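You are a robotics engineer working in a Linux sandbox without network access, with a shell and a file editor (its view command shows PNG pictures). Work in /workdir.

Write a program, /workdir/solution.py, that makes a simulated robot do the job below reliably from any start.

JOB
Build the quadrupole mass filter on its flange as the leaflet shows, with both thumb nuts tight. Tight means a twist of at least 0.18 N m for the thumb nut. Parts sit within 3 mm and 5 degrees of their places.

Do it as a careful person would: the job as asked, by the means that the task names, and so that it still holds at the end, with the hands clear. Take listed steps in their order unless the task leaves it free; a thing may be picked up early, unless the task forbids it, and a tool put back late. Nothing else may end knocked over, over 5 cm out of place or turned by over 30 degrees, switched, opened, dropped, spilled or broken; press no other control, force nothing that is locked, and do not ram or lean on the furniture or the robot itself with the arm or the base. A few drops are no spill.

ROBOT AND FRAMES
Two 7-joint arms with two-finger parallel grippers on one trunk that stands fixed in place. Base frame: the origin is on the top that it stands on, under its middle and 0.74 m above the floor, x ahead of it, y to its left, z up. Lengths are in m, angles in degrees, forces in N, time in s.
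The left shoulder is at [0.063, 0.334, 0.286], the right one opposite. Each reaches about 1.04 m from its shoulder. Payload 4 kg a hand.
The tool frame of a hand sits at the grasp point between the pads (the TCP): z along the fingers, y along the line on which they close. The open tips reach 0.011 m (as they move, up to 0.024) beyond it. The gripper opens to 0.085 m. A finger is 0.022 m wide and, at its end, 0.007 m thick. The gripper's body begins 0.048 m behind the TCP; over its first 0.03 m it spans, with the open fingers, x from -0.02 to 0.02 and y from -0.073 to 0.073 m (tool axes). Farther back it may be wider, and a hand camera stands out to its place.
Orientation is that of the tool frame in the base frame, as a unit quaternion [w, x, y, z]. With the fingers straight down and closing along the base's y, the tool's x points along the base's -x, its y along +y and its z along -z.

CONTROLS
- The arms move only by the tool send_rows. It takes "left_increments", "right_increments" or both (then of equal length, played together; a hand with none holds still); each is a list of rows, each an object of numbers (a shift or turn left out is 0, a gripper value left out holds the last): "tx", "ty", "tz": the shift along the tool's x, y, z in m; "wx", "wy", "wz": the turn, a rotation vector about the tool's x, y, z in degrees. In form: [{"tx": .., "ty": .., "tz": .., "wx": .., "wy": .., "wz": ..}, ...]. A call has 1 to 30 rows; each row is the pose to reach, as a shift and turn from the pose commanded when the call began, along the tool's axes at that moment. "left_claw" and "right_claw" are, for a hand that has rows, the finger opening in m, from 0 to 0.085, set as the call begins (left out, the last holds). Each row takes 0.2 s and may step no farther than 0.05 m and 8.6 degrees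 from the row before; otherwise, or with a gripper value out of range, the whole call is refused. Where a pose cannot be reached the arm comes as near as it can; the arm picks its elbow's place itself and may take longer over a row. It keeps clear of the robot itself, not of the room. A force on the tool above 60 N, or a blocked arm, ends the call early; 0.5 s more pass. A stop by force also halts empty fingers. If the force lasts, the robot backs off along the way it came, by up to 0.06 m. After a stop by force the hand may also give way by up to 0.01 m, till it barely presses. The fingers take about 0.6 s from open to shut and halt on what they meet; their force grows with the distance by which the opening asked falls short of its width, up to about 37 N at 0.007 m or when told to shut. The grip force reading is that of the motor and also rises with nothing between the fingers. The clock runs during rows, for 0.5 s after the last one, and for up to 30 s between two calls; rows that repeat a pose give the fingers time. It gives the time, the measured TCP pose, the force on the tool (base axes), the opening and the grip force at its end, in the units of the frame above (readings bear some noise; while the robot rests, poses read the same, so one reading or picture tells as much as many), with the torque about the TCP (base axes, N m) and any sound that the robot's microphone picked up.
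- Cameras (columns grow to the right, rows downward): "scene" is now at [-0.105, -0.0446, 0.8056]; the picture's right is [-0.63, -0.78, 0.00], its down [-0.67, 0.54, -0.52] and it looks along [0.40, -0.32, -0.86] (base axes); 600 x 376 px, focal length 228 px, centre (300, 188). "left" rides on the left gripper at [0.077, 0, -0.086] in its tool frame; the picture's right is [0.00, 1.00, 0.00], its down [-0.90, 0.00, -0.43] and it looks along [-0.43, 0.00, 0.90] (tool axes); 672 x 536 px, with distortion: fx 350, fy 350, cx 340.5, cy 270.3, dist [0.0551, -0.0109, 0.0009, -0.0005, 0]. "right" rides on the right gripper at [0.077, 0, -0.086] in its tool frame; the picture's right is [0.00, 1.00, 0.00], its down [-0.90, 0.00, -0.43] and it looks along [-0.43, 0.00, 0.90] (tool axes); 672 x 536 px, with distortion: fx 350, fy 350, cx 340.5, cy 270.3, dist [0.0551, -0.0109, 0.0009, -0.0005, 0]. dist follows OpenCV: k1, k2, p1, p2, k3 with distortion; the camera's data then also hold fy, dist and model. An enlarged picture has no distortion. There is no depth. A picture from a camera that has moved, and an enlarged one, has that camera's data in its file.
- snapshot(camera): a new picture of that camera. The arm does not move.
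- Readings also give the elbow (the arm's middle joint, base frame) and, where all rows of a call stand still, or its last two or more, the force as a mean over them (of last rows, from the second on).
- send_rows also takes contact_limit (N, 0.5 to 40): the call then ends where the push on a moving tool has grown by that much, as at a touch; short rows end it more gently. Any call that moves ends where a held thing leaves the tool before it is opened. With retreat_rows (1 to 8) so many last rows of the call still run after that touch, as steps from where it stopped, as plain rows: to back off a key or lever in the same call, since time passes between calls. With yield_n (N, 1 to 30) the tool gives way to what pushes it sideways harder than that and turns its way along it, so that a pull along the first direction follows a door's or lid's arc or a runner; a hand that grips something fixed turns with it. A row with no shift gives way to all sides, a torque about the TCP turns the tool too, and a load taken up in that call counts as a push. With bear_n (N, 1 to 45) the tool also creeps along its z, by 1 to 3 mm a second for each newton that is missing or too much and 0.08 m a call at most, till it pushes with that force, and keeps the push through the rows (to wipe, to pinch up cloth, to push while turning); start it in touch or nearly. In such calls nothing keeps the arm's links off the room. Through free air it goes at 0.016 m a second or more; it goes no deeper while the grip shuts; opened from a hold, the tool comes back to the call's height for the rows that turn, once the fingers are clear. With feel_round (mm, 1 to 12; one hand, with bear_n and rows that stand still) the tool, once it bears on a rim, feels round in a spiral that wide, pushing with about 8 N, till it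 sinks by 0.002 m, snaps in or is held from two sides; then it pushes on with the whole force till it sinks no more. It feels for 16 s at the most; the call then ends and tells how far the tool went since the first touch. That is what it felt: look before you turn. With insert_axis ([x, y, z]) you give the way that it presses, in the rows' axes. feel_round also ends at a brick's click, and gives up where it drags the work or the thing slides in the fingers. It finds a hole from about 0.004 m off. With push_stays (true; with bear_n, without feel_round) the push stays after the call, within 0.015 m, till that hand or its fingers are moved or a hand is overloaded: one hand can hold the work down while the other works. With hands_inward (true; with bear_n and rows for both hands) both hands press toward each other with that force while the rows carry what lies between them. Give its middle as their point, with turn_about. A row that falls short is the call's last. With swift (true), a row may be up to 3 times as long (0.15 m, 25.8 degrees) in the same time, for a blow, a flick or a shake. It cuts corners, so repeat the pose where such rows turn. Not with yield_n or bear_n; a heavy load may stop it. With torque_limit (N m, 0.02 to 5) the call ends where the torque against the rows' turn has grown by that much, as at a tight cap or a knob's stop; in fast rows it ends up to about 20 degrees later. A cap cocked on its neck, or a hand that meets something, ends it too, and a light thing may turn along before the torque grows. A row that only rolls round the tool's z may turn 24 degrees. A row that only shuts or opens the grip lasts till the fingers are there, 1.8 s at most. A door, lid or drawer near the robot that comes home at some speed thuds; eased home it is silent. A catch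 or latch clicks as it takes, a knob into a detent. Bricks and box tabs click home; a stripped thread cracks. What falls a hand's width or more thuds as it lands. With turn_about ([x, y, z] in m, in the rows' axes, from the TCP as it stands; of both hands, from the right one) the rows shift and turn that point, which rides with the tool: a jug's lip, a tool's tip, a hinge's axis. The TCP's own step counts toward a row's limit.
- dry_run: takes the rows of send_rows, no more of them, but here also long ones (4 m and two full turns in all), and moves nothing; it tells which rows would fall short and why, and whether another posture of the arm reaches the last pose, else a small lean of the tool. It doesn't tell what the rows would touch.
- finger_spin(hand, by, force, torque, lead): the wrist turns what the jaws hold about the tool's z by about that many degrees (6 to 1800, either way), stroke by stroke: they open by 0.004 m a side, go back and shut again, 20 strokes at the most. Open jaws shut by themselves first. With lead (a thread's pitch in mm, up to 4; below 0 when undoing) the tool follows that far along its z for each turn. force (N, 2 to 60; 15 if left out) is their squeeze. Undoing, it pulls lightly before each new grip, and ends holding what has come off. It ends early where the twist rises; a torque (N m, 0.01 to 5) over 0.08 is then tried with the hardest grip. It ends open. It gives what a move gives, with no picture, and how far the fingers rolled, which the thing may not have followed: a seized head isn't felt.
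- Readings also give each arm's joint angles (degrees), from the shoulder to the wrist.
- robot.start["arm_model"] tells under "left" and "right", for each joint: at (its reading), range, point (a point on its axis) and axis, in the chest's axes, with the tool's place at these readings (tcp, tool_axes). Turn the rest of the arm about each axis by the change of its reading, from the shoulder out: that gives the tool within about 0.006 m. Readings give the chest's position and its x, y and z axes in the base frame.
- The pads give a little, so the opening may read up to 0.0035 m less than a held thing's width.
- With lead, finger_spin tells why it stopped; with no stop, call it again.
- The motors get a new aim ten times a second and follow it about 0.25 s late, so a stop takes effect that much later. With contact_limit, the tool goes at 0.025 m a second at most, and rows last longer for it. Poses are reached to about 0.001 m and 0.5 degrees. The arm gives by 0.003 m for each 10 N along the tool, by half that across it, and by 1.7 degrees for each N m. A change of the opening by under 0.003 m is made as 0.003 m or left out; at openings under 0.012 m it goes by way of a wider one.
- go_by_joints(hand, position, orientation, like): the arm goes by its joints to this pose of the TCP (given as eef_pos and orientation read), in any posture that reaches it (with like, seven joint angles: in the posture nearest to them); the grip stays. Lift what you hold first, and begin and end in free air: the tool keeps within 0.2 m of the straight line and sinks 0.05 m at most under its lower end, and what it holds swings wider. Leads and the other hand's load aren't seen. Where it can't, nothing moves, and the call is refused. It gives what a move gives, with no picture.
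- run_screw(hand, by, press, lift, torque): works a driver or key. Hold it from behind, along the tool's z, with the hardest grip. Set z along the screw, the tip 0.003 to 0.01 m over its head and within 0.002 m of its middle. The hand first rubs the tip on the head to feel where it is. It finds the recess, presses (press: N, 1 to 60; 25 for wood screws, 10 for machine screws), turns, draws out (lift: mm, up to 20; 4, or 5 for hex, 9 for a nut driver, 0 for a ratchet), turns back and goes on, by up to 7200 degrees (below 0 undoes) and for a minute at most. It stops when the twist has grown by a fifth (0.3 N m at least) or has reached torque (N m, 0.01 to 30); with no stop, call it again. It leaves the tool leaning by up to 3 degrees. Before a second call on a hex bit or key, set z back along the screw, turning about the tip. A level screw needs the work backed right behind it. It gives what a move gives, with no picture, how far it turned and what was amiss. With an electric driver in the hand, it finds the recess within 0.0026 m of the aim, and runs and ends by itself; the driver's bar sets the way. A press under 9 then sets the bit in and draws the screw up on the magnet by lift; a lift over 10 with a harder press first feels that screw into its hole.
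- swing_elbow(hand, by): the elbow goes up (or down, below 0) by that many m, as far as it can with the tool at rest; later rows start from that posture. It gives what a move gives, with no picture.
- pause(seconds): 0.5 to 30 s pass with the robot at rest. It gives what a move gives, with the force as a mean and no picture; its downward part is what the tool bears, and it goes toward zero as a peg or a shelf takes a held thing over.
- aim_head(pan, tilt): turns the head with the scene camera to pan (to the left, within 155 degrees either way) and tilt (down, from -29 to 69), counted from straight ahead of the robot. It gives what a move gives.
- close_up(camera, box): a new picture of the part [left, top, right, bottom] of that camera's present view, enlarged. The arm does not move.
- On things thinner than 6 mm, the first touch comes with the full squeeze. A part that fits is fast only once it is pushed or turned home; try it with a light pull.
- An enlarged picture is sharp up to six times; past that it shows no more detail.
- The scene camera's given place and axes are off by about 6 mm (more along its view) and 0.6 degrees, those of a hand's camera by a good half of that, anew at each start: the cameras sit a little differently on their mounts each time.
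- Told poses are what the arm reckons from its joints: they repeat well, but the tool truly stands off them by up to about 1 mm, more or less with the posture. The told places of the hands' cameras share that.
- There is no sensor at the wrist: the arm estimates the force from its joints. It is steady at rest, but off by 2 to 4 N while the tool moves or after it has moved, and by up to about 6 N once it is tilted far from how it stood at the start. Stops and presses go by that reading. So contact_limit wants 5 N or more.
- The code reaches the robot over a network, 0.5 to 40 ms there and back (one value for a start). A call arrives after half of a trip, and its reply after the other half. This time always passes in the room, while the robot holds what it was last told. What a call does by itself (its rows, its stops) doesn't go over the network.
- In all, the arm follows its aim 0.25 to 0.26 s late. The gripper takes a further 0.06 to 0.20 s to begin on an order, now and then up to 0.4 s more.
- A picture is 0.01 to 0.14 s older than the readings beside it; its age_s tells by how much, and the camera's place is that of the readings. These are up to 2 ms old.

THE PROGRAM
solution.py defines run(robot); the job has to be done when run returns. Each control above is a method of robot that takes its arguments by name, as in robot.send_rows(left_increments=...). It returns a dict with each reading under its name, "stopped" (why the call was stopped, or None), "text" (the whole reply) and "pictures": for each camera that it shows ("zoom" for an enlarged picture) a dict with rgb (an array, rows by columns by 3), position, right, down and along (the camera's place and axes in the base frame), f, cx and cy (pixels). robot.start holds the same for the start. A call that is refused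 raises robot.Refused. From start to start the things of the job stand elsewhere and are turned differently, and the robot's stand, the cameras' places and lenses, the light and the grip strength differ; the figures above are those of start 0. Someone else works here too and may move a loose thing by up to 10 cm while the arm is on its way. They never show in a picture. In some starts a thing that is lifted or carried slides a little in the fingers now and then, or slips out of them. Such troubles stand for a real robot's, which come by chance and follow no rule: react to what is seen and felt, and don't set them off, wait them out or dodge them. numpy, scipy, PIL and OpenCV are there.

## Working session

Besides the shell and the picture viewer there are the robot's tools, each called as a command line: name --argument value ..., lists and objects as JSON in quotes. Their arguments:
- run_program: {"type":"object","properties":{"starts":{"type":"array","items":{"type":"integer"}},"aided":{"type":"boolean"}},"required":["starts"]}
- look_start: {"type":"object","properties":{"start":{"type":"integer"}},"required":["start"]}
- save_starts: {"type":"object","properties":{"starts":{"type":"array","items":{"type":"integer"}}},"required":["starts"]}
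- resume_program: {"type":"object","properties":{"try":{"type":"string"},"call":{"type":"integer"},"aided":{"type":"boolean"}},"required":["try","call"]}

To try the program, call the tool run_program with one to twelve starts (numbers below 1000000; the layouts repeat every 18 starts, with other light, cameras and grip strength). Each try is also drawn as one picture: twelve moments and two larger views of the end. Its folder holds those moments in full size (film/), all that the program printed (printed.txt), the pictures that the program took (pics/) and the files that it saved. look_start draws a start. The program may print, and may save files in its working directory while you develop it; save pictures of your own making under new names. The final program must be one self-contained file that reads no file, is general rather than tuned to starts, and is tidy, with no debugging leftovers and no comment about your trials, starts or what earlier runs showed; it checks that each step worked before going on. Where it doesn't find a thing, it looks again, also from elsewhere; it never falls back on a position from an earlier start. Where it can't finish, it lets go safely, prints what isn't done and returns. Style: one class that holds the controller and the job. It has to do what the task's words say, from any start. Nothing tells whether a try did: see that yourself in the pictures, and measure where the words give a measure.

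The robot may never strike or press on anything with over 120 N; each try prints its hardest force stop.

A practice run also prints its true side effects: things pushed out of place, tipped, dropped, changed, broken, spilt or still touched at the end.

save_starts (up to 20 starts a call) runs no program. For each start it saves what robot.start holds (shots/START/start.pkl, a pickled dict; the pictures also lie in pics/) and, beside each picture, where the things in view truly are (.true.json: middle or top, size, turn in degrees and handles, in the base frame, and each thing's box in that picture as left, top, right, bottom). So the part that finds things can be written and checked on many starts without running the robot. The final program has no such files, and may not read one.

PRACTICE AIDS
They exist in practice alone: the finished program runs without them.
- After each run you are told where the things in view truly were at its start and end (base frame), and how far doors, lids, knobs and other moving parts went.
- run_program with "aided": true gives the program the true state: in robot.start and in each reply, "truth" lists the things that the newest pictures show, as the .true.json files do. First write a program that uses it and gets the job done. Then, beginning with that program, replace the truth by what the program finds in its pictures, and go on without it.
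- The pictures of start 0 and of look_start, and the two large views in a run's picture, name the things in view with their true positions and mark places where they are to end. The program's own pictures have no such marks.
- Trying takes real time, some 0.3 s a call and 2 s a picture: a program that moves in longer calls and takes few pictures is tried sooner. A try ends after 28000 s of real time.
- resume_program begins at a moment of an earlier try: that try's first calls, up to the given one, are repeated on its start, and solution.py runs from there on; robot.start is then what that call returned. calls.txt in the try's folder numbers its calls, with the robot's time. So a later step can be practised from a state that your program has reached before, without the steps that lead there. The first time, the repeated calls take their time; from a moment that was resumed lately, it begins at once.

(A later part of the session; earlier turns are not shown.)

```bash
        for attempt in range(4):
            for _ in range(3):
                for _, spin, release in self.placings(hand, step, inv(self.held.pose))[:8]:
                    hover = self.seat_pose(step, spin, step.entry + 10 * MM)
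                    if self.travel(hand, hover, [self.seat_pose(step, spin, release)]):
                        break
                else:
                    raise RuntimeError(f"the {step.kind} cannot go into its seat as it is held")
                self.check_grip(hand)
                if distance(self.seat_pose(step, spin, step.entry + 10 * MM), hover) < 2 * MM:
                    break
            self.move(hand, self.seat_pose(step, spin, step.entry + 3 * MM))
            inside = self.seat_pose(step, spin, step.entry - 6 * MM)
            if not self.move(hand, inside, 1.5 * MM, contact_limit=6) and attempt:
                self.wiggle(step, spin, self.held_height() - 3 * MM, (0.6 + 0.5 * attempt) * MM)
                self.move(hand, inside, 1.5 * MM, contact_limit=6)
            self.check_grip(hand)
            upright = angle((self.tool(hand) @ self.held.pose)[:3, 2], UP) < 4
            if upright and self.held_height() < step.entry - 4 * MM:
                return spin, release
            self.move(hand, shifted(self.aim[hand], 18 * MM * UP), 0.005)
            self.carry_to_flange(step)
        raise RuntimeError(f"the {step.kind} does not go in")

    def lower(self, step, spin, release):
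        """Slides the held part down its guide, lets it go and draws the hand clear."""
        hand = self.held.hand
        if step.entry > STUD_STEP > step.seat[2] - MM and self.held_height() > STUD_STEP - 4 * MM:
            self.move(hand, self.seat_pose(step, spin, min(self.held_height(), STUD_STEP + 2 * MM)), 0.003,
                      contact_limit=8)
            self.wiggle(step, spin, max(STUD_STEP - 4 * MM, min(release, step.seat[2] + MM)), MM)
        if release < self.held_height():
            self.move(hand, self.seat_pose(step, spin, release), 0.004, contact_limit=8)
        self.let_go()
        self.rise(hand)

    def rise(self, hand):
        """Draws an empty hand straight up: over the studs if it is near them, else a little."""
        place = self.aim[hand][:3, 3]
        near = norm((place - self.flange[:3, 3])[:2]) < 0.12
        self.move(hand, shifted(self.aim[hand], UP * max(0.03, near * (0.2 - place[2]))))

    def set_down(self):
        """Stands the held part on a free spot of the table."""
        hand, kind, grip = self.held.hand, self.held.kind, inv(self.held.pose)
        own = np.vstack([hand_solids(PARTS[kind].width, PARTS[kind].width + 0.02), placed(SOLIDS[kind], self.held.pose)])
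        home = self.boards.get(PARTS[kind].board, self.flange)[:3, 3]
        between, others, options = (home + self.flange[:3, 3]) / 2, self.obstacles()[1:], []
        for x, y, yaw in product(np.arange(-0.06, 0.07, 0.03), np.arange(-0.12, 0.01, 0.03), range(0, 360, 45)):
            tool = frame(between * (1, 1, 0) + (x, y, 0), turn("z", yaw)) @ grip
            room = gaps([tool], own, others).min()
            options.append((self.strain(hand, tool) + 5 * np.exp(-room / 0.008) + 5 * np.hypot(x, y), tool))
        for cost, tool in sorted(options, key=lambda option: option[0])[:12]:
            if cost < 6 and self.travel(hand, shifted(tool, 0.04 * UP), [tool]):
                break
        self.move(hand, self.aim[hand] @ frame(), 0.005)
        self.move(hand, shifted(self.aim[hand], -UP * (self.aim[hand] @ self.held.pose)[2, 3]), 0.004, contact_limit=6)
        self.astray[kind] = (self.aim[hand] @ self.held.pose)[:3, 3]
        self.let_go()
E
cat > dev/p5_job.py <<'E'

    # ---- The job ----

    def prepare(self):
        """Finds the flange and the boards, and calibrates the hands' cameras."""
        for hand in SHOULDER:
            self.park(hand)
        for pan, tilt in ((None, None), (-20, 60), (-45, 55), (0, 50)):
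            if pan is not None:
                self.robot.aim_head(pan=pan, tilt=tilt)
            pictures, middle = self.overview(), np.array([0.42, -0.15, 0])
            for board in self.leads:
                self.leads[board] = [fit.pose[:3, 3] for fit in self.spot(pictures, board, middle, 0.6, 4)[:2]]
            for fit in self.spot(pictures, "flange", middle, 0.55, 4)[:2]:
                self.flange = fit.pose
                if fit.support > 0.4 and all(self.calibrate(hand) or self.calibrate(hand) for hand in ("right", "left")):
                    return
            for hand in SHOULDER:
                self.park(hand)
        raise RuntimeError("the flange is not to be seen")

    def recover(self):
        """After a setback: puts down what is held, and draws the working hand clear."""
        if self.held:
            hand = self.held.hand
            try:
                self.rise(hand)
                self.set_down()
            except (RuntimeError, self.robot.Refused) as setback:
                print(f"Setback: {setback}.")
        for hand in SHOULDER:
            if hand not in self.parked and not self.held:
                self.rise(hand)

    def install(self, step):
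        """Puts a part into its seat; each round begins with a look at how far that has come."""
        handled = False
        for attempt in range(10):
            try:
                pose = self.inspect(step) if handled else None
                height = None if pose is None else (inv(self.flange) @ pose)[2, 3]
                if pose is None:
                    grasp = self.approach(self.locate(step.kind, attempt), step)
                    self.take(grasp)
                    handled = True
                    if not self.move(grasp.hand, shifted(self.aim[grasp.hand], 36 * MM * UP), 0.008, contact_limit=15):
                        raise RuntimeError(f"the {step.kind} does not come free")
                    self.carry_to_flange(step)
                    self.lower(step, *self.enter(step))
                elif abs(height - step.seat[2]) < 2 * MM:
                    self.seated.append(step)
                    return
                elif step.kind == "nut" and height < THREAD_START + 2 * MM:
                    self.run_down(step, height)
                else:
                    self.free(step, pose)
            except (RuntimeError, self.robot.Refused) as setback:
                print(f"Setback: {setback}.")
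                self.recover()
        raise RuntimeError(f"the {step.kind} is not in its seat")

    def free(self, step, pose):
        """Takes hold of a part that hangs above its seat, and works it down."""
        grasp = self.approach([SimpleNamespace(kind=step.kind, pose=pose, merit=0)], step)
        self.take(grasp)
        held = inv(self.flange) @ self.aim[grasp.hand] @ self.held.pose
        spin = frame(axes=turn("z", azimuth(held[:3, 0])))
        options = self.placings(grasp.hand, step, grasp.hold)
        release = min(options, key=lambda option: norm(option[1] - spin))[2]
        self.wiggle(step, spin, max(release, held[2, 3] - 4 * MM), MM)
        self.lower(step, spin, release)

    def straddle(self, step, height):
        """Sets open fingers round a nut on its stud, with room to turn; gives the hand."""
        model = PARTS["nut"]
        place = carry(self.flange, np.r_[step.seat[:2], height + model.height - 10 * MM + fingertip(model.width)])
        tools = {hand: frame(place, down(azimuth(SHOULDER[hand] - place) + 60)) for hand in SHOULDER}
        for hand in sorted(tools, key=lambda hand: self.strain(hand, tools[hand]) + (hand in self.parked)):
            if self.travel(hand, shifted(tools[hand], 25 * MM * UP), [tools[hand]], model.width + 10 * MM):
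                if self.move(hand, tools[hand], 0.004, contact_limit=8):
                    return hand
                break
        raise RuntimeError("the fingers do not get round the nut")

    def run_down(self, step, height):
        """Spins a nut down its thread until it meets the lens."""
        hand = self.straddle(step, height)
        lowest = self.aim[hand][2, 3] - (height - step.seat[2]) - MM
        for _ in range(6):
            self.now = self.robot.finger_spin(hand=hand, by=720, force=15, torque=0.25, lead=1.0)
            self.aim[hand] = self.tool(hand)
            if "twist" in (self.now["stopped"] or "") or self.aim[hand][2, 3] < lowest:
                break
        self.rise(hand)
        self.unwind(hand)

    def tighten(self, step):
        """Turns a seated nut on until it bears well over the twist that is asked for."""
        for _ in range(4):
            try:
                self.inspect(step)
                hand = self.straddle(step, step.seat[2])
                self.move(hand, self.aim[hand], opening=0)
                slack = self.robot.pause(seconds=0.5)[hand + "_wrist_torque"][2]
                twist = 0.0
                for _ in range(30):
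                    self.move(hand, self.aim[hand] @ frame(axes=turn("z", np.clip(40 * (0.45 - twist), 3, 6))))
                    twist = self.now[hand + "_wrist_torque"][2] - slack
                    if twist > 0.38:
                        break
                self.move(hand, self.aim[hand], opening=PARTS["nut"].width + 10 * MM)
                self.rise(hand)
                self.unwind(hand)
                if twist > 0.3:
                    return
            except (RuntimeError, self.robot.Refused) as setback:
                print(f"Setback: {setback}.")
                self.recover()
        raise RuntimeError("a thumb nut is not tight")

    def build(self):
        try:
            self.prepare()
            for step in LEAFLET:
                self.install(step)
            for step in LEAFLET[-2:]:
                self.tighten(step)
            print("The mass filter is built, and both thumb nuts are tight.")
        except (RuntimeError, self.robot.Refused) as failure:
            missing = [step.kind for step in LEAFLET[len(self.seated):]] + ["tightening the nuts"]
            print(f"Not finished: {failure}. Still to do: {', '.join(missing)}.")
            self.recover()
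        for hand in SHOULDER:
            with suppress(RuntimeError, self.robot.Refused):
                self.park(hand)


def run(robot):
    Builder(robot).build()
E
cat > dev/p0_init.py <<'E'


class Builder:
    """Controls the robot and does the job. A setback is raised as a RuntimeError."""

    def __init__(self, robot):
        self.robot, self.now = robot, robot.start
        self.dice = np.random.default_rng(0)
        self.aim = {hand: self.tool(hand) for hand in SHOULDER}
        self.lenses = {hand: self.prepared(robot.start["pictures"][hand]) for hand in SHOULDER}
        for hand, lens in self.lenses.items():
            lens.pose = inv(self.aim[hand]) @ lens.pose
        self.mounts = {hand: np.eye(4) for hand in SHOULDER}
        self.parked = set()
        self.flange, self.boards = np.eye(4), {}
        self.leads = {"lens board": [], "pole board": []}  # where the head's camera suggests each board
        self.loose, self.seated, self.held = [], [], None
        self.astray = {}  # for kinds of part that have left their board: where one was last known to be

E
python3 - <<'E'
s=open('/workdir/dev/p0_head.py').read()
s=s.replace('''from itertools import product
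''','''from contextlib import suppress
from heapq import heappop, heappush
from itertools import count, islice, product
''')
s=s.replace('''def part(board, height, width, depths, red_green, red_blue, brightness=(0, 9)):''','''def part(board, height, width, either_way, depths, red_green, red_blue, brightness=(0, 9)):''')
s=s.replace('''                           round=width < 40, colour''','''                           round=width < 40, either_way=either_way, colour''')
for k,v in (('entrance lens',False),('white collar',False),('pink collar',True),('exit lens',False),('sleeve',True),('spacer',True),('rod',True),('nut',False)):
    import re
    s=re.sub(r'("%s": part\("\w+ board", \d+, \d+, )'%k,r'\g<1>%s, '%v,s)
s=s.replace("    count = int(np.clip(norm(b - a) / 2.5, 2, 28))\n    return samples(a + np.outer((np.arange(count) + 0.5) / count, b - a)","    number = int(np.clip(norm(b - a) / 2.5, 2, 28))\n    return samples(a + np.outer((np.arange(number) + 0.5) / number, b - a)")
open('/workdir/dev/p0_head.py','w').write(s)
s=open('/workdir/dev/p1_vision.py').read()
s=s.replace("axes=np.eye(3), pivot=None):","axes=(np.eye(3), np.eye(3)), pivot=None):")
s=s.replace("spread = np.kron(np.eye(2), axes) * np.r_","spread = block_diag(*axes) * np.r_")
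s=s.replace("yaws, count):","yaws, most):").replace("key=lambda p: -best[p])[:count]","key=lambda p: -best[p])[:most]")
s=s.replace('''        points, along = (rows[::len(points) // 120 + 1] for rows in (points, along))
''','''        if len(points) < 12:
            return []
        points, along = points[::len(points) // 120 + 1], along[::len(points) // 120 + 1]
''')
s=s.replace('''pose=frame(shot["position"], axes) @ mount,''','''pose=frame(shot["position"], axes) @ mount, white=np.percentile(shot["rgb"], 70),''')
open('/workdir/dev/p1_vision.py','w').write(s)
s=open('/workdir/dev/p0_head.py').read()
s=s.replace("from scipy.optimize","from scipy.linalg import block_diag\nfrom scipy.optimize")
open('/workdir/dev/p0_head.py','w').write(s)
s=open('/workdir/dev/p2_motion.py').read()
s=s.replace("count = int(max(distance","number = int(max(distance").replace("np.arange(1, count + 1) / count","np.arange(1, number + 1) / number")
open('/workdir/dev/p2_motion.py','w').write(s)
s=open('/workdir/dev/p3_look.py').read()
s=s.replace("def spot(self, pictures, name, middle, reach, count)","def spot(self, pictures, name, middle, reach, most)").replace("pixel * MM, yaws, count)","pixel * MM, yaws, most)")
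open('/workdir/dev/p3_look.py','w').write(s)
s=open('/workdir/dev/off.py').read()
s=s.replace("""src=open('dev/p0_head.py').read()+'\\n\\nclass Builder:\\n'+''.join(open(f).read()+'\\n' for f in sorted(glob.glob('dev/p[1-9]_*.py')))""","src=''.join(open(f).read() for f in sorted(glob.glob('dev/p[0-9]_*.py')))")
open('/workdir/dev/off.py','w').write(s)
E
cat > dev/tail.py <<'E'


# ---- DEV HOOKS ----
import time as _t, pickle as _p, traceback as _tb
np.set_printoptions(precision=1, suppress=True, linewidth=200)
_LOG = open("dev.txt", "w"); _N = [0]; _PICS = []
_NAME = {'entrance lens':'entrance lens','white pole collar':'white collar','pink pole collar':'pink collar','exit lens':'exit lens','pole rod':'rod','long sleeve':'sleeve','short spacer':'spacer','thumb nut':'nut'}
def _d(T): return 'None' if T is None else '%s y%.1f t%.1f' % (T[:3, 3] * 1e3, azimuth(T[:3, 0]), angle(T[:3, 2], UP))
def _say(s, *a): print('%6.1f #%d' % (s.now['time'], _N[0]), *a, file=_LOG, flush=True)
def _err(s, kind, T):
    c = carry(T, UP * PARTS[kind].height / 2 + UP * .002 * (kind == 'exit lens')); tr = [t for t in getattr(s, 'truth', []) if _NAME.get(t['name']) == kind]
    if not tr: return ''
    t = min(tr, key=lambda t: norm(c - t['centre'])); return 'ERR %s tt%s' % ((c - t['centre']) * 1e3, t.get('tilt'))
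def _hook(name, after):
    f = getattr(Builder, name)
    def g(s, *a, **k):
        t = _t.process_time()
        try: r = f(s, *a, **k)
        except Exception as e:
            if not getattr(e, 'told', 0): _say(s, 'RAISE in', name, repr(e)); e.told = 1
            raise
        m = after(s, r, *a, **k)
        if m: _say(s, name, m, '(%.1fs)' % (_t.process_time() - t))
        return r
    setattr(Builder, name, g)
def _look(s, r, hand, *a, **k):
    r.number = len(_PICS); _PICS.append(dict(jpg=cv2.imencode('.jpg', np.ascontiguousarray(r.rgb[..., ::-1]), [1, 93])[1], pose=r.pose, f=r.f, centre=r.centre, margin=cv2.imencode('.png', (r.margin > 0).astype('u1'))[1], tool=s.tool(hand), hand=hand, fits=[], time=s.now['time'], call=_N[0], truth=getattr(s, 'truth', None),
        state=dict(flange=s.flange, boards=dict(s.boards), seated=len(s.seated), astray=dict(s.astray), held=s.held and SimpleNamespace(**vars(s.held)), loose=[SimpleNamespace(**vars(o)) for o in s.loose], mounts=dict(s.mounts), lenses={h: dict(pose=l.pose, f=l.f, centre=l.centre) for h, l in s.lenses.items()})))
    s.last = []
def _fit(s, r, picture, edges, *a, **k):
    if hasattr(picture, 'number'): _PICS[picture.number]['fits'].append((s.project(picture, s.visible_edges(edges, r.pose, picture.pose[:3, 3])[0]).astype('f2'), r.support, r.pose)); s.last.append(r.support)
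def _sup(s): return 'pic%d sup %s' % (len(_PICS) - 1, ' '.join('%.2f' % v for v in getattr(s, 'last', [])[-6:]))
_hook('look', _look); _hook('fit', _fit)
_hook('play', lambda s, r, h, poses, *a, **k: None if r else 'MISS %s %s off %s F %s J %s' % (h, (s.now['stopped'] or '')[:50], (s.tool(h)[:3, 3] - poses[-1][:3, 3]) * 1e3, s.now[h + '_ft_force'], s.now[h + '_joint angles']))
_hook('in_reach', lambda s, r, h, stops: None if r else 'NO %s %s' % (h, _d(stops[-1])))
_hook('solve_mount', lambda s, r, *a: None) if 0 else None
_hook('calibrate', lambda s, r, h: '%s %s mount %s %s flange %s' % (h, r, s.mounts[h][:3, 3] * 1e3, np.degrees(rotation_vector(s.mounts[h][:3, :3])), _d(s.flange)))
_hook('prepare', lambda s, r: str({k: [(v * 1e3).astype(int).tolist() for v in l] for k, l in s.leads.items()}))
_hook('survey', lambda s, r, place, *a: 'pic%d at %s boards %s: ' % (len(_PICS) - 1, place * 1e3, [k[0] for k in s.boards]) + '; '.join('%s %s t%.0f m%.2f' % (o.kind[:4], (o.pose[:3, 3] * 1e3).astype(int), angle(o.pose[:3, 2], UP), o.merit) for o in r))
_hook('approach', lambda s, g, *a: '%s %s %s lean %.0f hold %s open %.0f %s %s' % (g.hand, g.part.kind, _d(g.part.pose), angle(g.hold[:3, 2], -UP) * np.sign(-g.hold[0, 2] + 1e-9), carry(g.hold, UP * fingertip(PARTS[g.part.kind].width)) * 1e3, g.opening * 1e3, _sup(s), _err(s, g.part.kind, g.part.pose)))
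_hook('take', lambda s, r, g: 'w %.1f' % (s.now[g.hand + '_gripper_width'] * 1e3))
_hook('measure_flange', lambda s, r, h: '%s %s %s' % (r is not None, _d(s.flange), _sup(s)))
_hook('check_grip', lambda s, r, h: '%s in flange %s %s' % (_sup(s), _d(inv(s.flange) @ s.tool(h) @ s.held.pose), _err(s, s.held.kind, s.tool(h) @ s.held.pose)))
_hook('enter', lambda s, r, st: 'spin %.0f release %.1f' % (azimuth(r[0][:3, 0]), r[1] * 1e3))
_lg = Builder.let_go
def _let(s): _say(s, 'let_go at %.1f F %s' % (s.held_height() * 1e3, s.now[s.held.hand + '_ft_force'])); _lg(s)
Builder.let_go = _let
_hook('inspect', lambda s, r, st: '%s %s %s %s' % (st.kind, _d(None if r is None else inv(s.flange) @ r), _sup(s), '' if r is None else _err(s, st.kind, r)))
for _n in ('install', 'free', 'run_down', 'tighten'): _hook(_n, lambda s, r, st, *a: 'DONE ' + st.kind)
for _n in ('set_down', 'recover', 'carry_to_flange', 'locate', 'travel', 'park'): _hook(_n, lambda s, r, *a, **k: None)
class _Spy:
    def __init__(s, r): s.r = r; s.start = r.start; s.Refused = r.Refused
    def __getattr__(s, n):
        def g(**k):
            r = getattr(s.r, n)(**k); _N[0] += 1
            if 'truth' in r and n == 'close_up': s.b.truth = r['truth']
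            if n == 'finger_spin': _say(s.b, 'spin', r['stopped'], r[k['hand'] + '_eef_pos'], r[k['hand'] + '_wrist_torque'])
            if r.get('sound') or 'thud' in r.get('text', '') or 'crack' in r.get('text', ''): _say(s.b, 'SOUND', [l for l in r['text'].split('\n') if 'thud' in l or 'sound' in l or 'crack' in l])
            if len(s.b.seated) == 14 and n in ('send_rows', 'pause'): _say(s.b, ' tq', r['left_wrist_torque'][2], r['right_wrist_torque'][2], r['left_gripper_width'], r['right_gripper_width'])
            return r
        return g
def run(robot):
    spy = _Spy(robot); b = spy.b = Builder(spy)
    try: b.build()
    except Exception: _tb.print_exc(file=_LOG); print(_tb.format_exc()[-600:])
    finally: _p.dump(_PICS, open('pics.pkl', 'wb')); _say(b, 'END cpu %.0f' % _t.process_time()); _LOG.close()
E
cat > dev/build.sh <<'E'
#!/bin/sh
cd /workdir
cat dev/p0_head.py dev/p0_init.py dev/p1_*.py dev/p2_*.py dev/p3_*.py dev/p4_*.py dev/p5_*.py > solution.py
[ "$1" = final ] || cat dev/tail.py >> solution.py
[ -n "$2" ] && cat "$2" >> solution.py
python3 -m py_compile solution.py && wc -l solution.py; rm -rf __pycache__
E
chmod +x dev/build.sh; dev/build.sh; python3 -m pyflakes solution.py 2>&1 | head
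```

```text
1274 solution.py
python3.13: No module named pyflakes
```

run_program --starts '[4]' --aided true

```text
start 4: the program ran to its end; ended at 1329 s after 1175 calls; force stops 0; side effects: none; picture: runs/019_start4/film.png
truly, at the start (base frame, m): entrance lens middle [0.047, -0.225, 0.018], turned 2.0 degrees; white pole collar middle [0.167, -0.222, 0.024], turned 2.0 degrees; pink pole collar middle [0.165, -0.146, 0.022], turned 2.0 degrees; exit lens middle [0.045, -0.149, 0.02], turned 2.0 degrees; pole rod middle [0.597, -0.125, 0.058], turned -8.0 degrees; pole rod middle [0.64, -0.131, 0.058], turned -8.0 degrees; pole rod middle [0.684, -0.137, 0.058], turned -8.0 degrees; pole rod middle [0.727, -0.143, 0.058], turned -8.0 degrees; long sleeve middle [0.589, -0.18, 0.04], turned -8.0 degrees; short spacer middle [0.648, -0.162, 0.016], turned 80.0 degrees; long sleeve middle [0.72, -0.198, 0.04], turned -8.0 degrees; short spacer middle [0.648, -0.217, 0.016], turned 101.0 degrees; thumb nut middle [0.591, -0.22, 0.016], turned 32.0 degrees; thumb nut middle [0.688, -0.246, 0.016], turned -8.0 degrees; quadrupole leaflet middle [0.678, 0.034, 0.133], turned 1.0 degrees; pole board middle [0.654, -0.189, 0.019], turned -8.0 degrees
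truly, at the end (base frame, m): entrance lens middle [0.381, -0.189, 0.026], turned 0.0 degrees; white pole collar middle [0.381, -0.19, 0.035], turned 0.0 degrees; pink pole collar middle [0.38, -0.19, 0.113], turned 0.0 degrees; exit lens middle [0.381, -0.19, 0.138], turned -180.0 degrees; pole rod middle [0.389, -0.182, 0.081], turned -24.0 degrees; pole rod middle [0.372, -0.182, 0.081], turned 7.0 degrees; pole rod middle [0.389, -0.198, 0.081], turned -2.0 degrees; pole rod middle [0.373, -0.198, 0.081], turned -25.0 degrees; long sleeve middle [0.346, -0.189, 0.075], turned -22.0 degrees; short spacer middle [0.414, -0.19, 0.127], turned 16.0 degrees; long sleeve middle [0.414, -0.19, 0.075], turned -38.0 degrees; short spacer middle [0.346, -0.19, 0.127], turned 129.0 degrees; thumb nut middle [0.518, -0.188, 0.008], turned -178.0 degrees; thumb nut middle [0.346, -0.19, 0.15], turned -16.0 degrees; blue lab t-shirt middle [0.267, 0.042, 0.044], its own corners (two of the hem, then the upper outer ends) [[0.276, -0.052, 0.004], [0.248, 0.052, 0.002], [0.396, -0.038, 0.012], [0.208, -0.027, 0.001]], the middle of its top edge [0.3, 0.153, 0.004], 12% lying open
Setback: the nut does not go in.
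Setback: the nut does not go in.
Setback: the nut does not go in.
Setback: the nut does not go in.
Setback: the nut does not go in.
Setback: the nut does not go in.
Setback: the nut does not go in.
Setback: the nut does not go in.
Setback: the nut does not go in.
Not finished: the nut is not in its seat. Still to do: nut, nut, tightening the nuts.
```

```bash
cd /workdir; ls runs/019_start4; cut -c1-210 runs/019_start4/dev.txt | head -120
```

```text
calls.txt
dev.txt
film
film.png
pics
pics.pkl
printed.txt
solution.py
  37.1 #26 calibrate right True mount [-2.9  1.8  3.5] [-0.2  0.4  0.1] flange [ 379.7 -190.1    0.2] y0.1 t0.0 (2.3s)
  61.9 #43 calibrate left True mount [-0.9 -2.9  0.1] [ 0.1 -0.4 -0.1] flange [ 380.9 -189.7    0.2] y0.1 t0.0 (2.2s)
  61.9 #43 prepare {'lens board': [[105, -184, -1], [41, -89, 0]], 'pole board': [[647, -188, 0], [93, -176, 0]]} (12.8s)
  66.6 #46 survey pic10 at [ 105.8 -184.1   30. ] boards ['l']: whit [ 167 -221   15] t1 m1.15; entr [  47 -225   14] t3 m1.11; exit [  45 -149   17] t2 m1.09; pink [ 165 -145   15] t1 m1.00 (2.8s)
  66.6 #47 in_reach NO left [  47.8 -224.8   35.9] y-178.4 t177.4 (0.0s)
  66.6 #48 in_reach NO left [  47.8 -224.8   35.9] y-178.4 t177.4 (0.0s)
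  66.6 #49 in_reach NO left [  47.8 -224.8   35.9] y-178.4 t177.4 (0.0s)
  66.6 #50 in_reach NO left [  47.8 -224.8   35.9] y1.6 t177.4 (0.0s)
  66.6 #51 in_reach NO left [  47.8 -224.8   35.9] y1.6 t177.4 (0.0s)
  66.6 #52 in_reach NO left [  47.8 -224.8   35.9] y1.6 t177.4 (0.0s)
  66.6 #53 in_reach NO left [  47.7 -224.9   33.4] y-178.4 t177.4 (0.0s)
  66.6 #54 in_reach NO left [  47.7 -224.9   33.4] y-178.4 t177.4 (0.0s)
  66.6 #55 in_reach NO left [  47.7 -224.9   33.4] y-178.4 t177.4 (0.0s)
  66.6 #56 in_reach NO left [  47.7 -224.9   33.4] y1.6 t177.4 (0.0s)
  66.6 #57 in_reach NO left [  47.7 -224.9   33.4] y1.6 t177.4 (0.0s)
  66.6 #58 in_reach NO left [  47.7 -224.9   33.4] y1.6 t177.4 (0.0s)
  66.6 #59 in_reach NO left [  47.8 -224.7   38.1] y-178.4 t177.4 (0.0s)
  66.6 #60 in_reach NO left [  47.8 -224.7   38.1] y-178.4 t177.4 (0.0s)
  66.6 #61 in_reach NO left [  47.8 -224.7   38.1] y-178.4 t177.4 (0.0s)
  66.6 #62 in_reach NO left [  47.8 -224.7   38.1] y1.6 t177.4 (0.0s)
  66.6 #63 in_reach NO left [  47.8 -224.7   38.1] y1.6 t177.4 (0.0s)
  66.6 #64 in_reach NO left [  47.8 -224.7   38.1] y1.6 t177.4 (0.0s)
  66.6 #65 in_reach NO left [  47.8 -224.8   35.9] y-178.4 t177.4 (0.0s)
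  66.6 #66 in_reach NO left [  47.8 -224.8   35.9] y-178.4 t177.4 (0.0s)
  66.6 #67 in_reach NO left [  47.8 -224.8   35.9] y-178.4 t177.4 (0.0s)
  66.6 #68 in_reach NO left [  47.8 -224.8   35.9] y1.6 t177.4 (0.0s)
  66.6 #69 in_reach NO left [  47.8 -224.8   35.9] y1.6 t177.4 (0.0s)
  66.6 #70 in_reach NO left [  47.8 -224.8   35.9] y1.6 t177.4 (0.0s)
  66.6 #71 in_reach NO left [  47.7 -224.9   33.4] y-178.4 t177.4 (0.0s)
  66.6 #72 in_reach NO left [  47.7 -224.9   33.4] y-178.4 t177.4 (0.0s)
  66.6 #73 in_reach NO left [  47.7 -224.9   33.4] y-178.4 t177.4 (0.0s)
  66.6 #74 in_reach NO left [  47.7 -224.9   33.4] y1.6 t177.4 (0.0s)
  66.6 #75 in_reach NO left [  47.7 -224.9   33.4] y1.6 t177.4 (0.0s)
  66.6 #76 in_reach NO left [  47.7 -224.9   33.4] y1.6 t177.4 (0.0s)
  66.6 #77 in_reach NO left [  47.8 -224.7   38.1] y-178.4 t177.4 (0.0s)
  66.6 #78 in_reach NO left [  47.8 -224.7   38.1] y-178.4 t177.4 (0.0s)
  66.6 #79 in_reach NO left [  47.8 -224.7   38.1] y-178.4 t177.4 (0.0s)
  66.6 #80 in_reach NO left [  47.8 -224.7   38.1] y1.6 t177.4 (0.0s)
  66.6 #81 in_reach NO left [  47.8 -224.7   38.1] y1.6 t177.4 (0.0s)
  66.6 #82 in_reach NO left [  47.8 -224.7   38.1] y1.6 t177.4 (0.0s)
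  66.6 #83 in_reach NO left [  43.1 -224.9   37.6] y2.2 t168.7 (0.0s)
  66.6 #84 in_reach NO left [  43.1 -224.9   37.6] y2.2 t168.7 (0.0s)
  66.6 #85 in_reach NO left [  43.1 -224.9   37.6] y2.2 t168.7 (0.0s)
  66.6 #86 in_reach NO left [  52.4 -224.6   37.5] y-178.9 t166.8 (0.0s)
  66.6 #87 in_reach NO left [  52.4 -224.6   37.5] y-178.9 t166.8 (0.0s)
  66.6 #88 in_reach NO left [  52.4 -224.6   37.5] y-178.9 t166.8 (0.0s)
  77.1 #91 approach left entrance lens [  47.8 -225.4   15.9] y1.7 t0.0 lean -36 hold [-33.   0.   3.] open 52 pic11 sup 0.82 ERR [ 0.8 -0.4 -0.6] tt0 (1.6s)
  81.9 #94 take w 40.0 (0.0s)
  84.1 #96 in_reach NO left [ 294.7 -189.8  201.3] y-179.9 t144.0 (0.0s)
  87.8 #99 measure_flange True [ 380.8 -189.3   -0.2] y0.2 t0.0 pic12 sup 0.83 (0.1s)
  89.0 #102 check_grip pic13 sup 0.69 0.70 in flange [ -0.2   0.2 162.8] y0.1 t0.2 ERR [ 0.6 -0.2  0.1] tt0 (0.2s)
  92.1 #105 check_grip pic14 sup 0.66 0.68 0.68 in flange [  1.1   0.  147. ] y-0.1 t0.3 ERR [ 1.9 -0.3  0.3] tt0 (0.2s)
  92.1 #105 enter spin 0 release 27.0 (0.4s)
 100.7 #109 play MISS left stopped in row 3 (left hand): the force on the too off [  0.1  -0.8 105.9] F [-0.3, -0.5, 0.3] J [64.0, 45.7, -27.8, 85.0, 62.9, 67.3, 62.0] (0.0s)
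 100.7 #109 let_go at 133.2 F [-0.3, -0.5, 0.3]
 106.2 #114 measure_flange True [ 381.1 -189.8    0.2] y0.1 t0.0 pic15 sup 0.74 (0.2s)
 106.2 #114 inspect entrance lens [ 0.1  0.3 24.3] y0.1 t0.5 pic15 sup 0.74 0.70 ERR [ 0.2  0.4 -0. ] tt0 (0.2s)
 106.2 #114 install DONE entrance lens (5.3s)
 108.8 #117 survey pic16 at [ 106.3 -185.4   30. ] boards ['l']: whit [ 167 -221   15] t1 m1.14; exit [  45 -149   17] t2 m1.09; pink [ 165 -146   15] t2 m1.02 (2.4s)
 114.8 #120 approach left white collar [ 167.6 -221.5   16. ] y1.7 t0.0 lean 0 hold [0. 0. 5.] open 52 pic17 sup 0.97 ERR [0.6 0.5 0. ] tt0 (0.3s)
 119.8 #123 take w 40.0 (0.0s)
 124.3 #127 measure_flange True [ 381.  -189.5   -0.1] y0.1 t0.0 pic18 sup 0.88 (0.2s)
 125.9 #130 check_grip pic19 sup 0.93 0.94 in flange [ -1.2   0.8 162.1] y-180.0 t0.3 ERR [ 0.8  0.3 -0. ] tt0 (0.2s)
 129.0 #133 check_grip pic20 sup 0.93 0.93 in flange [ -0.6   0.4 146.9] y-180.0 t0.3 ERR [ 0.4  0.8 -0.3] tt0 (0.2s)
 129.0 #133 enter spin 180 release 52.0 (0.4s)
 140.6 #137 let_go at 52.7 F [-1.9, -0.8, -1.2]
 148.2 #142 measure_flange True [ 380.8 -189.6    0. ] y0.2 t0.0 pic21 sup 0.79 (0.2s)
 148.2 #142 inspect white collar [ 0.4 -0.  26.9] y0.0 t0.1 pic21 sup 0.79 0.89 ERR [ 0.1  0.4 -0. ] tt0 (0.3s)
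 148.2 #142 install DONE white collar (3.6s)
 151.7 #145 survey pic22 at [ 647.2 -188.1   30. ] boards ['l', 'p']: nut [ 688 -245    9] t0 m0.95; nut [ 591 -219    9] t1 m0.91; rod [ 641 -128    6] t1 m0.90; rod [ 685 -135    7] t0 m0.87; spac [ 648 -161 
 162.8 #150 approach right sleeve [ 588.8 -180.3    8.2] y-0.0 t0.0 lean 0 hold [ 0.  0. 50.] open 26 pic23 sup 0.84 ERR [-0.2 -0.3  0.2] tt0 (0.5s)
 167.2 #153 take w 14.0 (0.0s)
 172.6 #157 measure_flange True [ 379.9 -189.8    0.2] y0.1 t0.0 pic24 sup 0.82 (0.2s)
 173.8 #160 check_grip pic25 sup 0.86 0.87 0.87 in flange [-33.5  -0.1 163.6] y-149.8 t0.6 ERR [-0.5 -0.6 -0.2] tt1 (0.3s)
 177.1 #163 check_grip pic26 sup 0.83 0.83 in flange [-33.8   0.1 147.2] y-149.8 t0.1 ERR [ 0.2  0.3 -0.6] tt0 (0.2s)
 177.1 #163 enter spin -150 release 44.0 (0.6s)
 190.1 #168 let_go at 43.8 F [0.2, 2.7, 1.3]
 195.8 #173 measure_flange True [ 379.8 -190.1    0.2] y0.1 t0.0 pic27 sup 0.75 (0.2s)
 195.8 #173 inspect sleeve [-34.1   0.2  43.5] y-0.0 t0.1 pic27 sup 0.01 0.00 0.01 0.00 0.00 0.00 ERR [-0.2 -0.9  0.7] tt0 (2.3s)
 195.8 #173 install DONE sleeve (6.2s)
 200.7 #176 survey pic28 at [ 655.2 -188.5   30. ] boards ['l', 'p']: nut [ 687 -246    9] t0 m0.94; nut [ 590 -219    9] t1 m0.90; rod [ 640 -129    7] t1 m0.83; rod [ 595 -124    7] t0 m0.82; spac [ 647 -216 
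 205.1 #179 approach right sleeve [ 719.7 -198.7    8.4] y-0.0 t0.0 lean 0 hold [ 0.  0. 50.] open 26 pic29 sup 0.85 ERR [-0.3 -0.7  0.4] tt0 (0.3s)
 209.3 #182 take w 14.0 (0.0s)
 215.4 #186 measure_flange True [ 380.  -189.7    0. ] y0.1 t0.0 pic30 sup 0.93 (0.2s)
 216.8 #189 check_grip pic31 sup 0.80 0.84 0.84 in flange [ 33.7  -0.4 162.1] y-164.8 t0.9 ERR [ 0.2 -0.1  0.1] tt1 (0.3s)
 220.0 #192 check_grip pic32 sup 0.82 0.81 in flange [ 34.4  -0.5 146.8] y-164.9 t0.0 ERR [ 0.5 -0.1 -0.2] tt0 (0.2s)
 220.0 #192 enter spin -165 release 44.0 (0.6s)
 232.8 #197 let_go at 43.9 F [0.9, 2.0, 0.0]
 238.1 #202 measure_flange True [ 379.6 -189.9    0.1] y0.1 t0.0 pic33 sup 0.75 (0.1s)
 238.1 #202 inspect sleeve [33.7  0.2 43.3] y0.0 t0.0 pic33 sup 0.75 0.70 ERR [-0.7  0.3  0.4] tt0 (0.2s)
 238.1 #202 install DONE sleeve (3.7s)
 242.3 #205 survey pic34 at [ 106.5 -185.3   30. ] boards ['l', 'p']: exit [  44 -149   17] t2 m1.10; pink [ 164 -145   16] t0 m1.09 (1.2s)
 253.7 #211 approach left pink collar [ 165.3 -145.6   16.1] y1.7 t0.0 lean 0 hold [0. 0. 2.] open 52 pic35 sup 0.97 ERR [0.3 0.4 0.1] tt0 (0.1s)
 258.1 #214 take w 40.0 (0.0s)
 262.5 #218 measure_flange True [ 381.  -189.5    0. ] y0.1 t0.0 pic36 sup 0.94 (0.1s)
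 264.1 #221 check_grip pic37 sup 0.90 0.90 in flange [ -0.5  -0.3 162.8] y179.9 t0.4 ERR [ 0.5  0.2 -0.2] tt0 (0.1s)
 267.3 #224 check_grip pic38 sup 0.91 0.91 in flange [ -0.3  -0.  146.7] y179.9 t0.1 ERR [ 0.7  0.4 -0.3] tt0 (0.1s)
 267.3 #224 enter spin 180 release 108.0 (0.2s)
 275.3 #227 let_go at 107.1 F [-1.2, 0.8, -0.7]
 282.0 #232 measure_flange True [ 381.  -189.8    0. ] y0.1 t0.0 pic39 sup 0.63 (0.1s)
 282.0 #232 inspect pink collar [  0.1   0.4 106.5] y0.0 t0.2 pic39 sup 0.63 0.90 ERR [ 1.1  0.6 -0.5] tt0 (0.2s)
 282.0 #232 install DONE pink collar (1.9s)
 285.5 #235 survey pic40 at [ 654.3 -189.    30. ] boards ['l', 'p']: nut [ 688 -245    9] t0 m0.95; nut [ 591 -219    9] t1 m0.93; rod [ 640 -129    7] t1 m0.85; rod [ 685 -135    7] t0 m0.79; spac [ 648 -161 
 288.6 #236 play MISS left  off [-0.7  0.9 -9.3] F [-0.6, -1.3, 0.5] J [40.6, 58.3, -22.6, 1.6, 22.1, 105.1, 0.2] (0.0s)
 295.4 #240 approach right rod [ 640.1 -130.9    7.5] y-0.0 t0.1 lean 0 hold [ 0.  0. 91.] open 24 pic41 sup 0.83 ERR [ 0.   0.1 -0.5] tt0 (0.5s)
 299.4 #243 take w 12.0 (0.0s)
 305.0 #247 measure_flange True [ 379.8 -190.     0.2] y0.1 t0.0 pic42 sup 0.83 (0.2s)
 306.5 #250 check_grip pic43 sup 0.76 0.74 in flange [ -8.2   8.8 128.8] y-150.0 t0.4 ERR [-0.4 -0.6 -0. ] tt0 (0.2s)
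 309.8 #253 check_grip pic44 sup 0.72 0.48 in flange [ -7.8   7.8 112.8] y-150.0 t0.2 ERR [-0.9 -0.1 -0.1] tt0 (0.2s)
 309.8 #253 enter spin -150 release 34.0 (0.5s)
 315.4 #255 let_go at 34.4 F [-0.8, 2.2, -0.5]
 320.9 #260 measure_flange True [ 379.9 -190.     0.2] y0.1 t0.0 pic45 sup 0.86 (0.2s)
 320.9 #260 inspect rod [-7.7  8.1 30.5] y-0.0 t0.0 pic45 sup 0.86 0.75 ERR [ 0.2  0.1 -0.3] tt0 (0.2s)
 320.9 #260 install DONE rod (2.7s)
 323.8 #263 survey pic46 at [ 655.4 -188.9   30. ] boards ['l', 'p']: nut [ 687 -246    9] t1 m0.93; nut [ 590 -219   10] t0 m0.85; spac [ 647 -216    8] t1 m0.81; spac [ 647 -161    8] t1 m0.78; rod [ 684 -135
 327.6 #266 approach right rod [ 684.8 -136.5    7. ] y-0.0 t1.1 lean 0 hold [ 0.  0. 91.] open 24 pic47 sup 0.93 ERR [ 0.1 -0.  -1. ] tt0 (0.5s)
 332.0 #269 take w 12.0 (0.0s)
 338.1 #273 measure_flange True [ 380.1 -189.9    0.2] y0.1 t0.0 pic48 sup 0.84 (0.2s)
 339.5 #276 check_grip pic49 sup 0.70 0.51 in flange [  6.2  -8.2 129. ] y-150.1 t1.0 ERR [ 0.2 -0.  -0.9] tt1 (0.2s)
 342.9 #279 check_grip pic50 sup 0.75 0.49 in flange [  7.9  -8.4 112.6] y-150.1 t0.2 ERR [-0.8 -0.3 -1.2] tt0 (0.2s)
```

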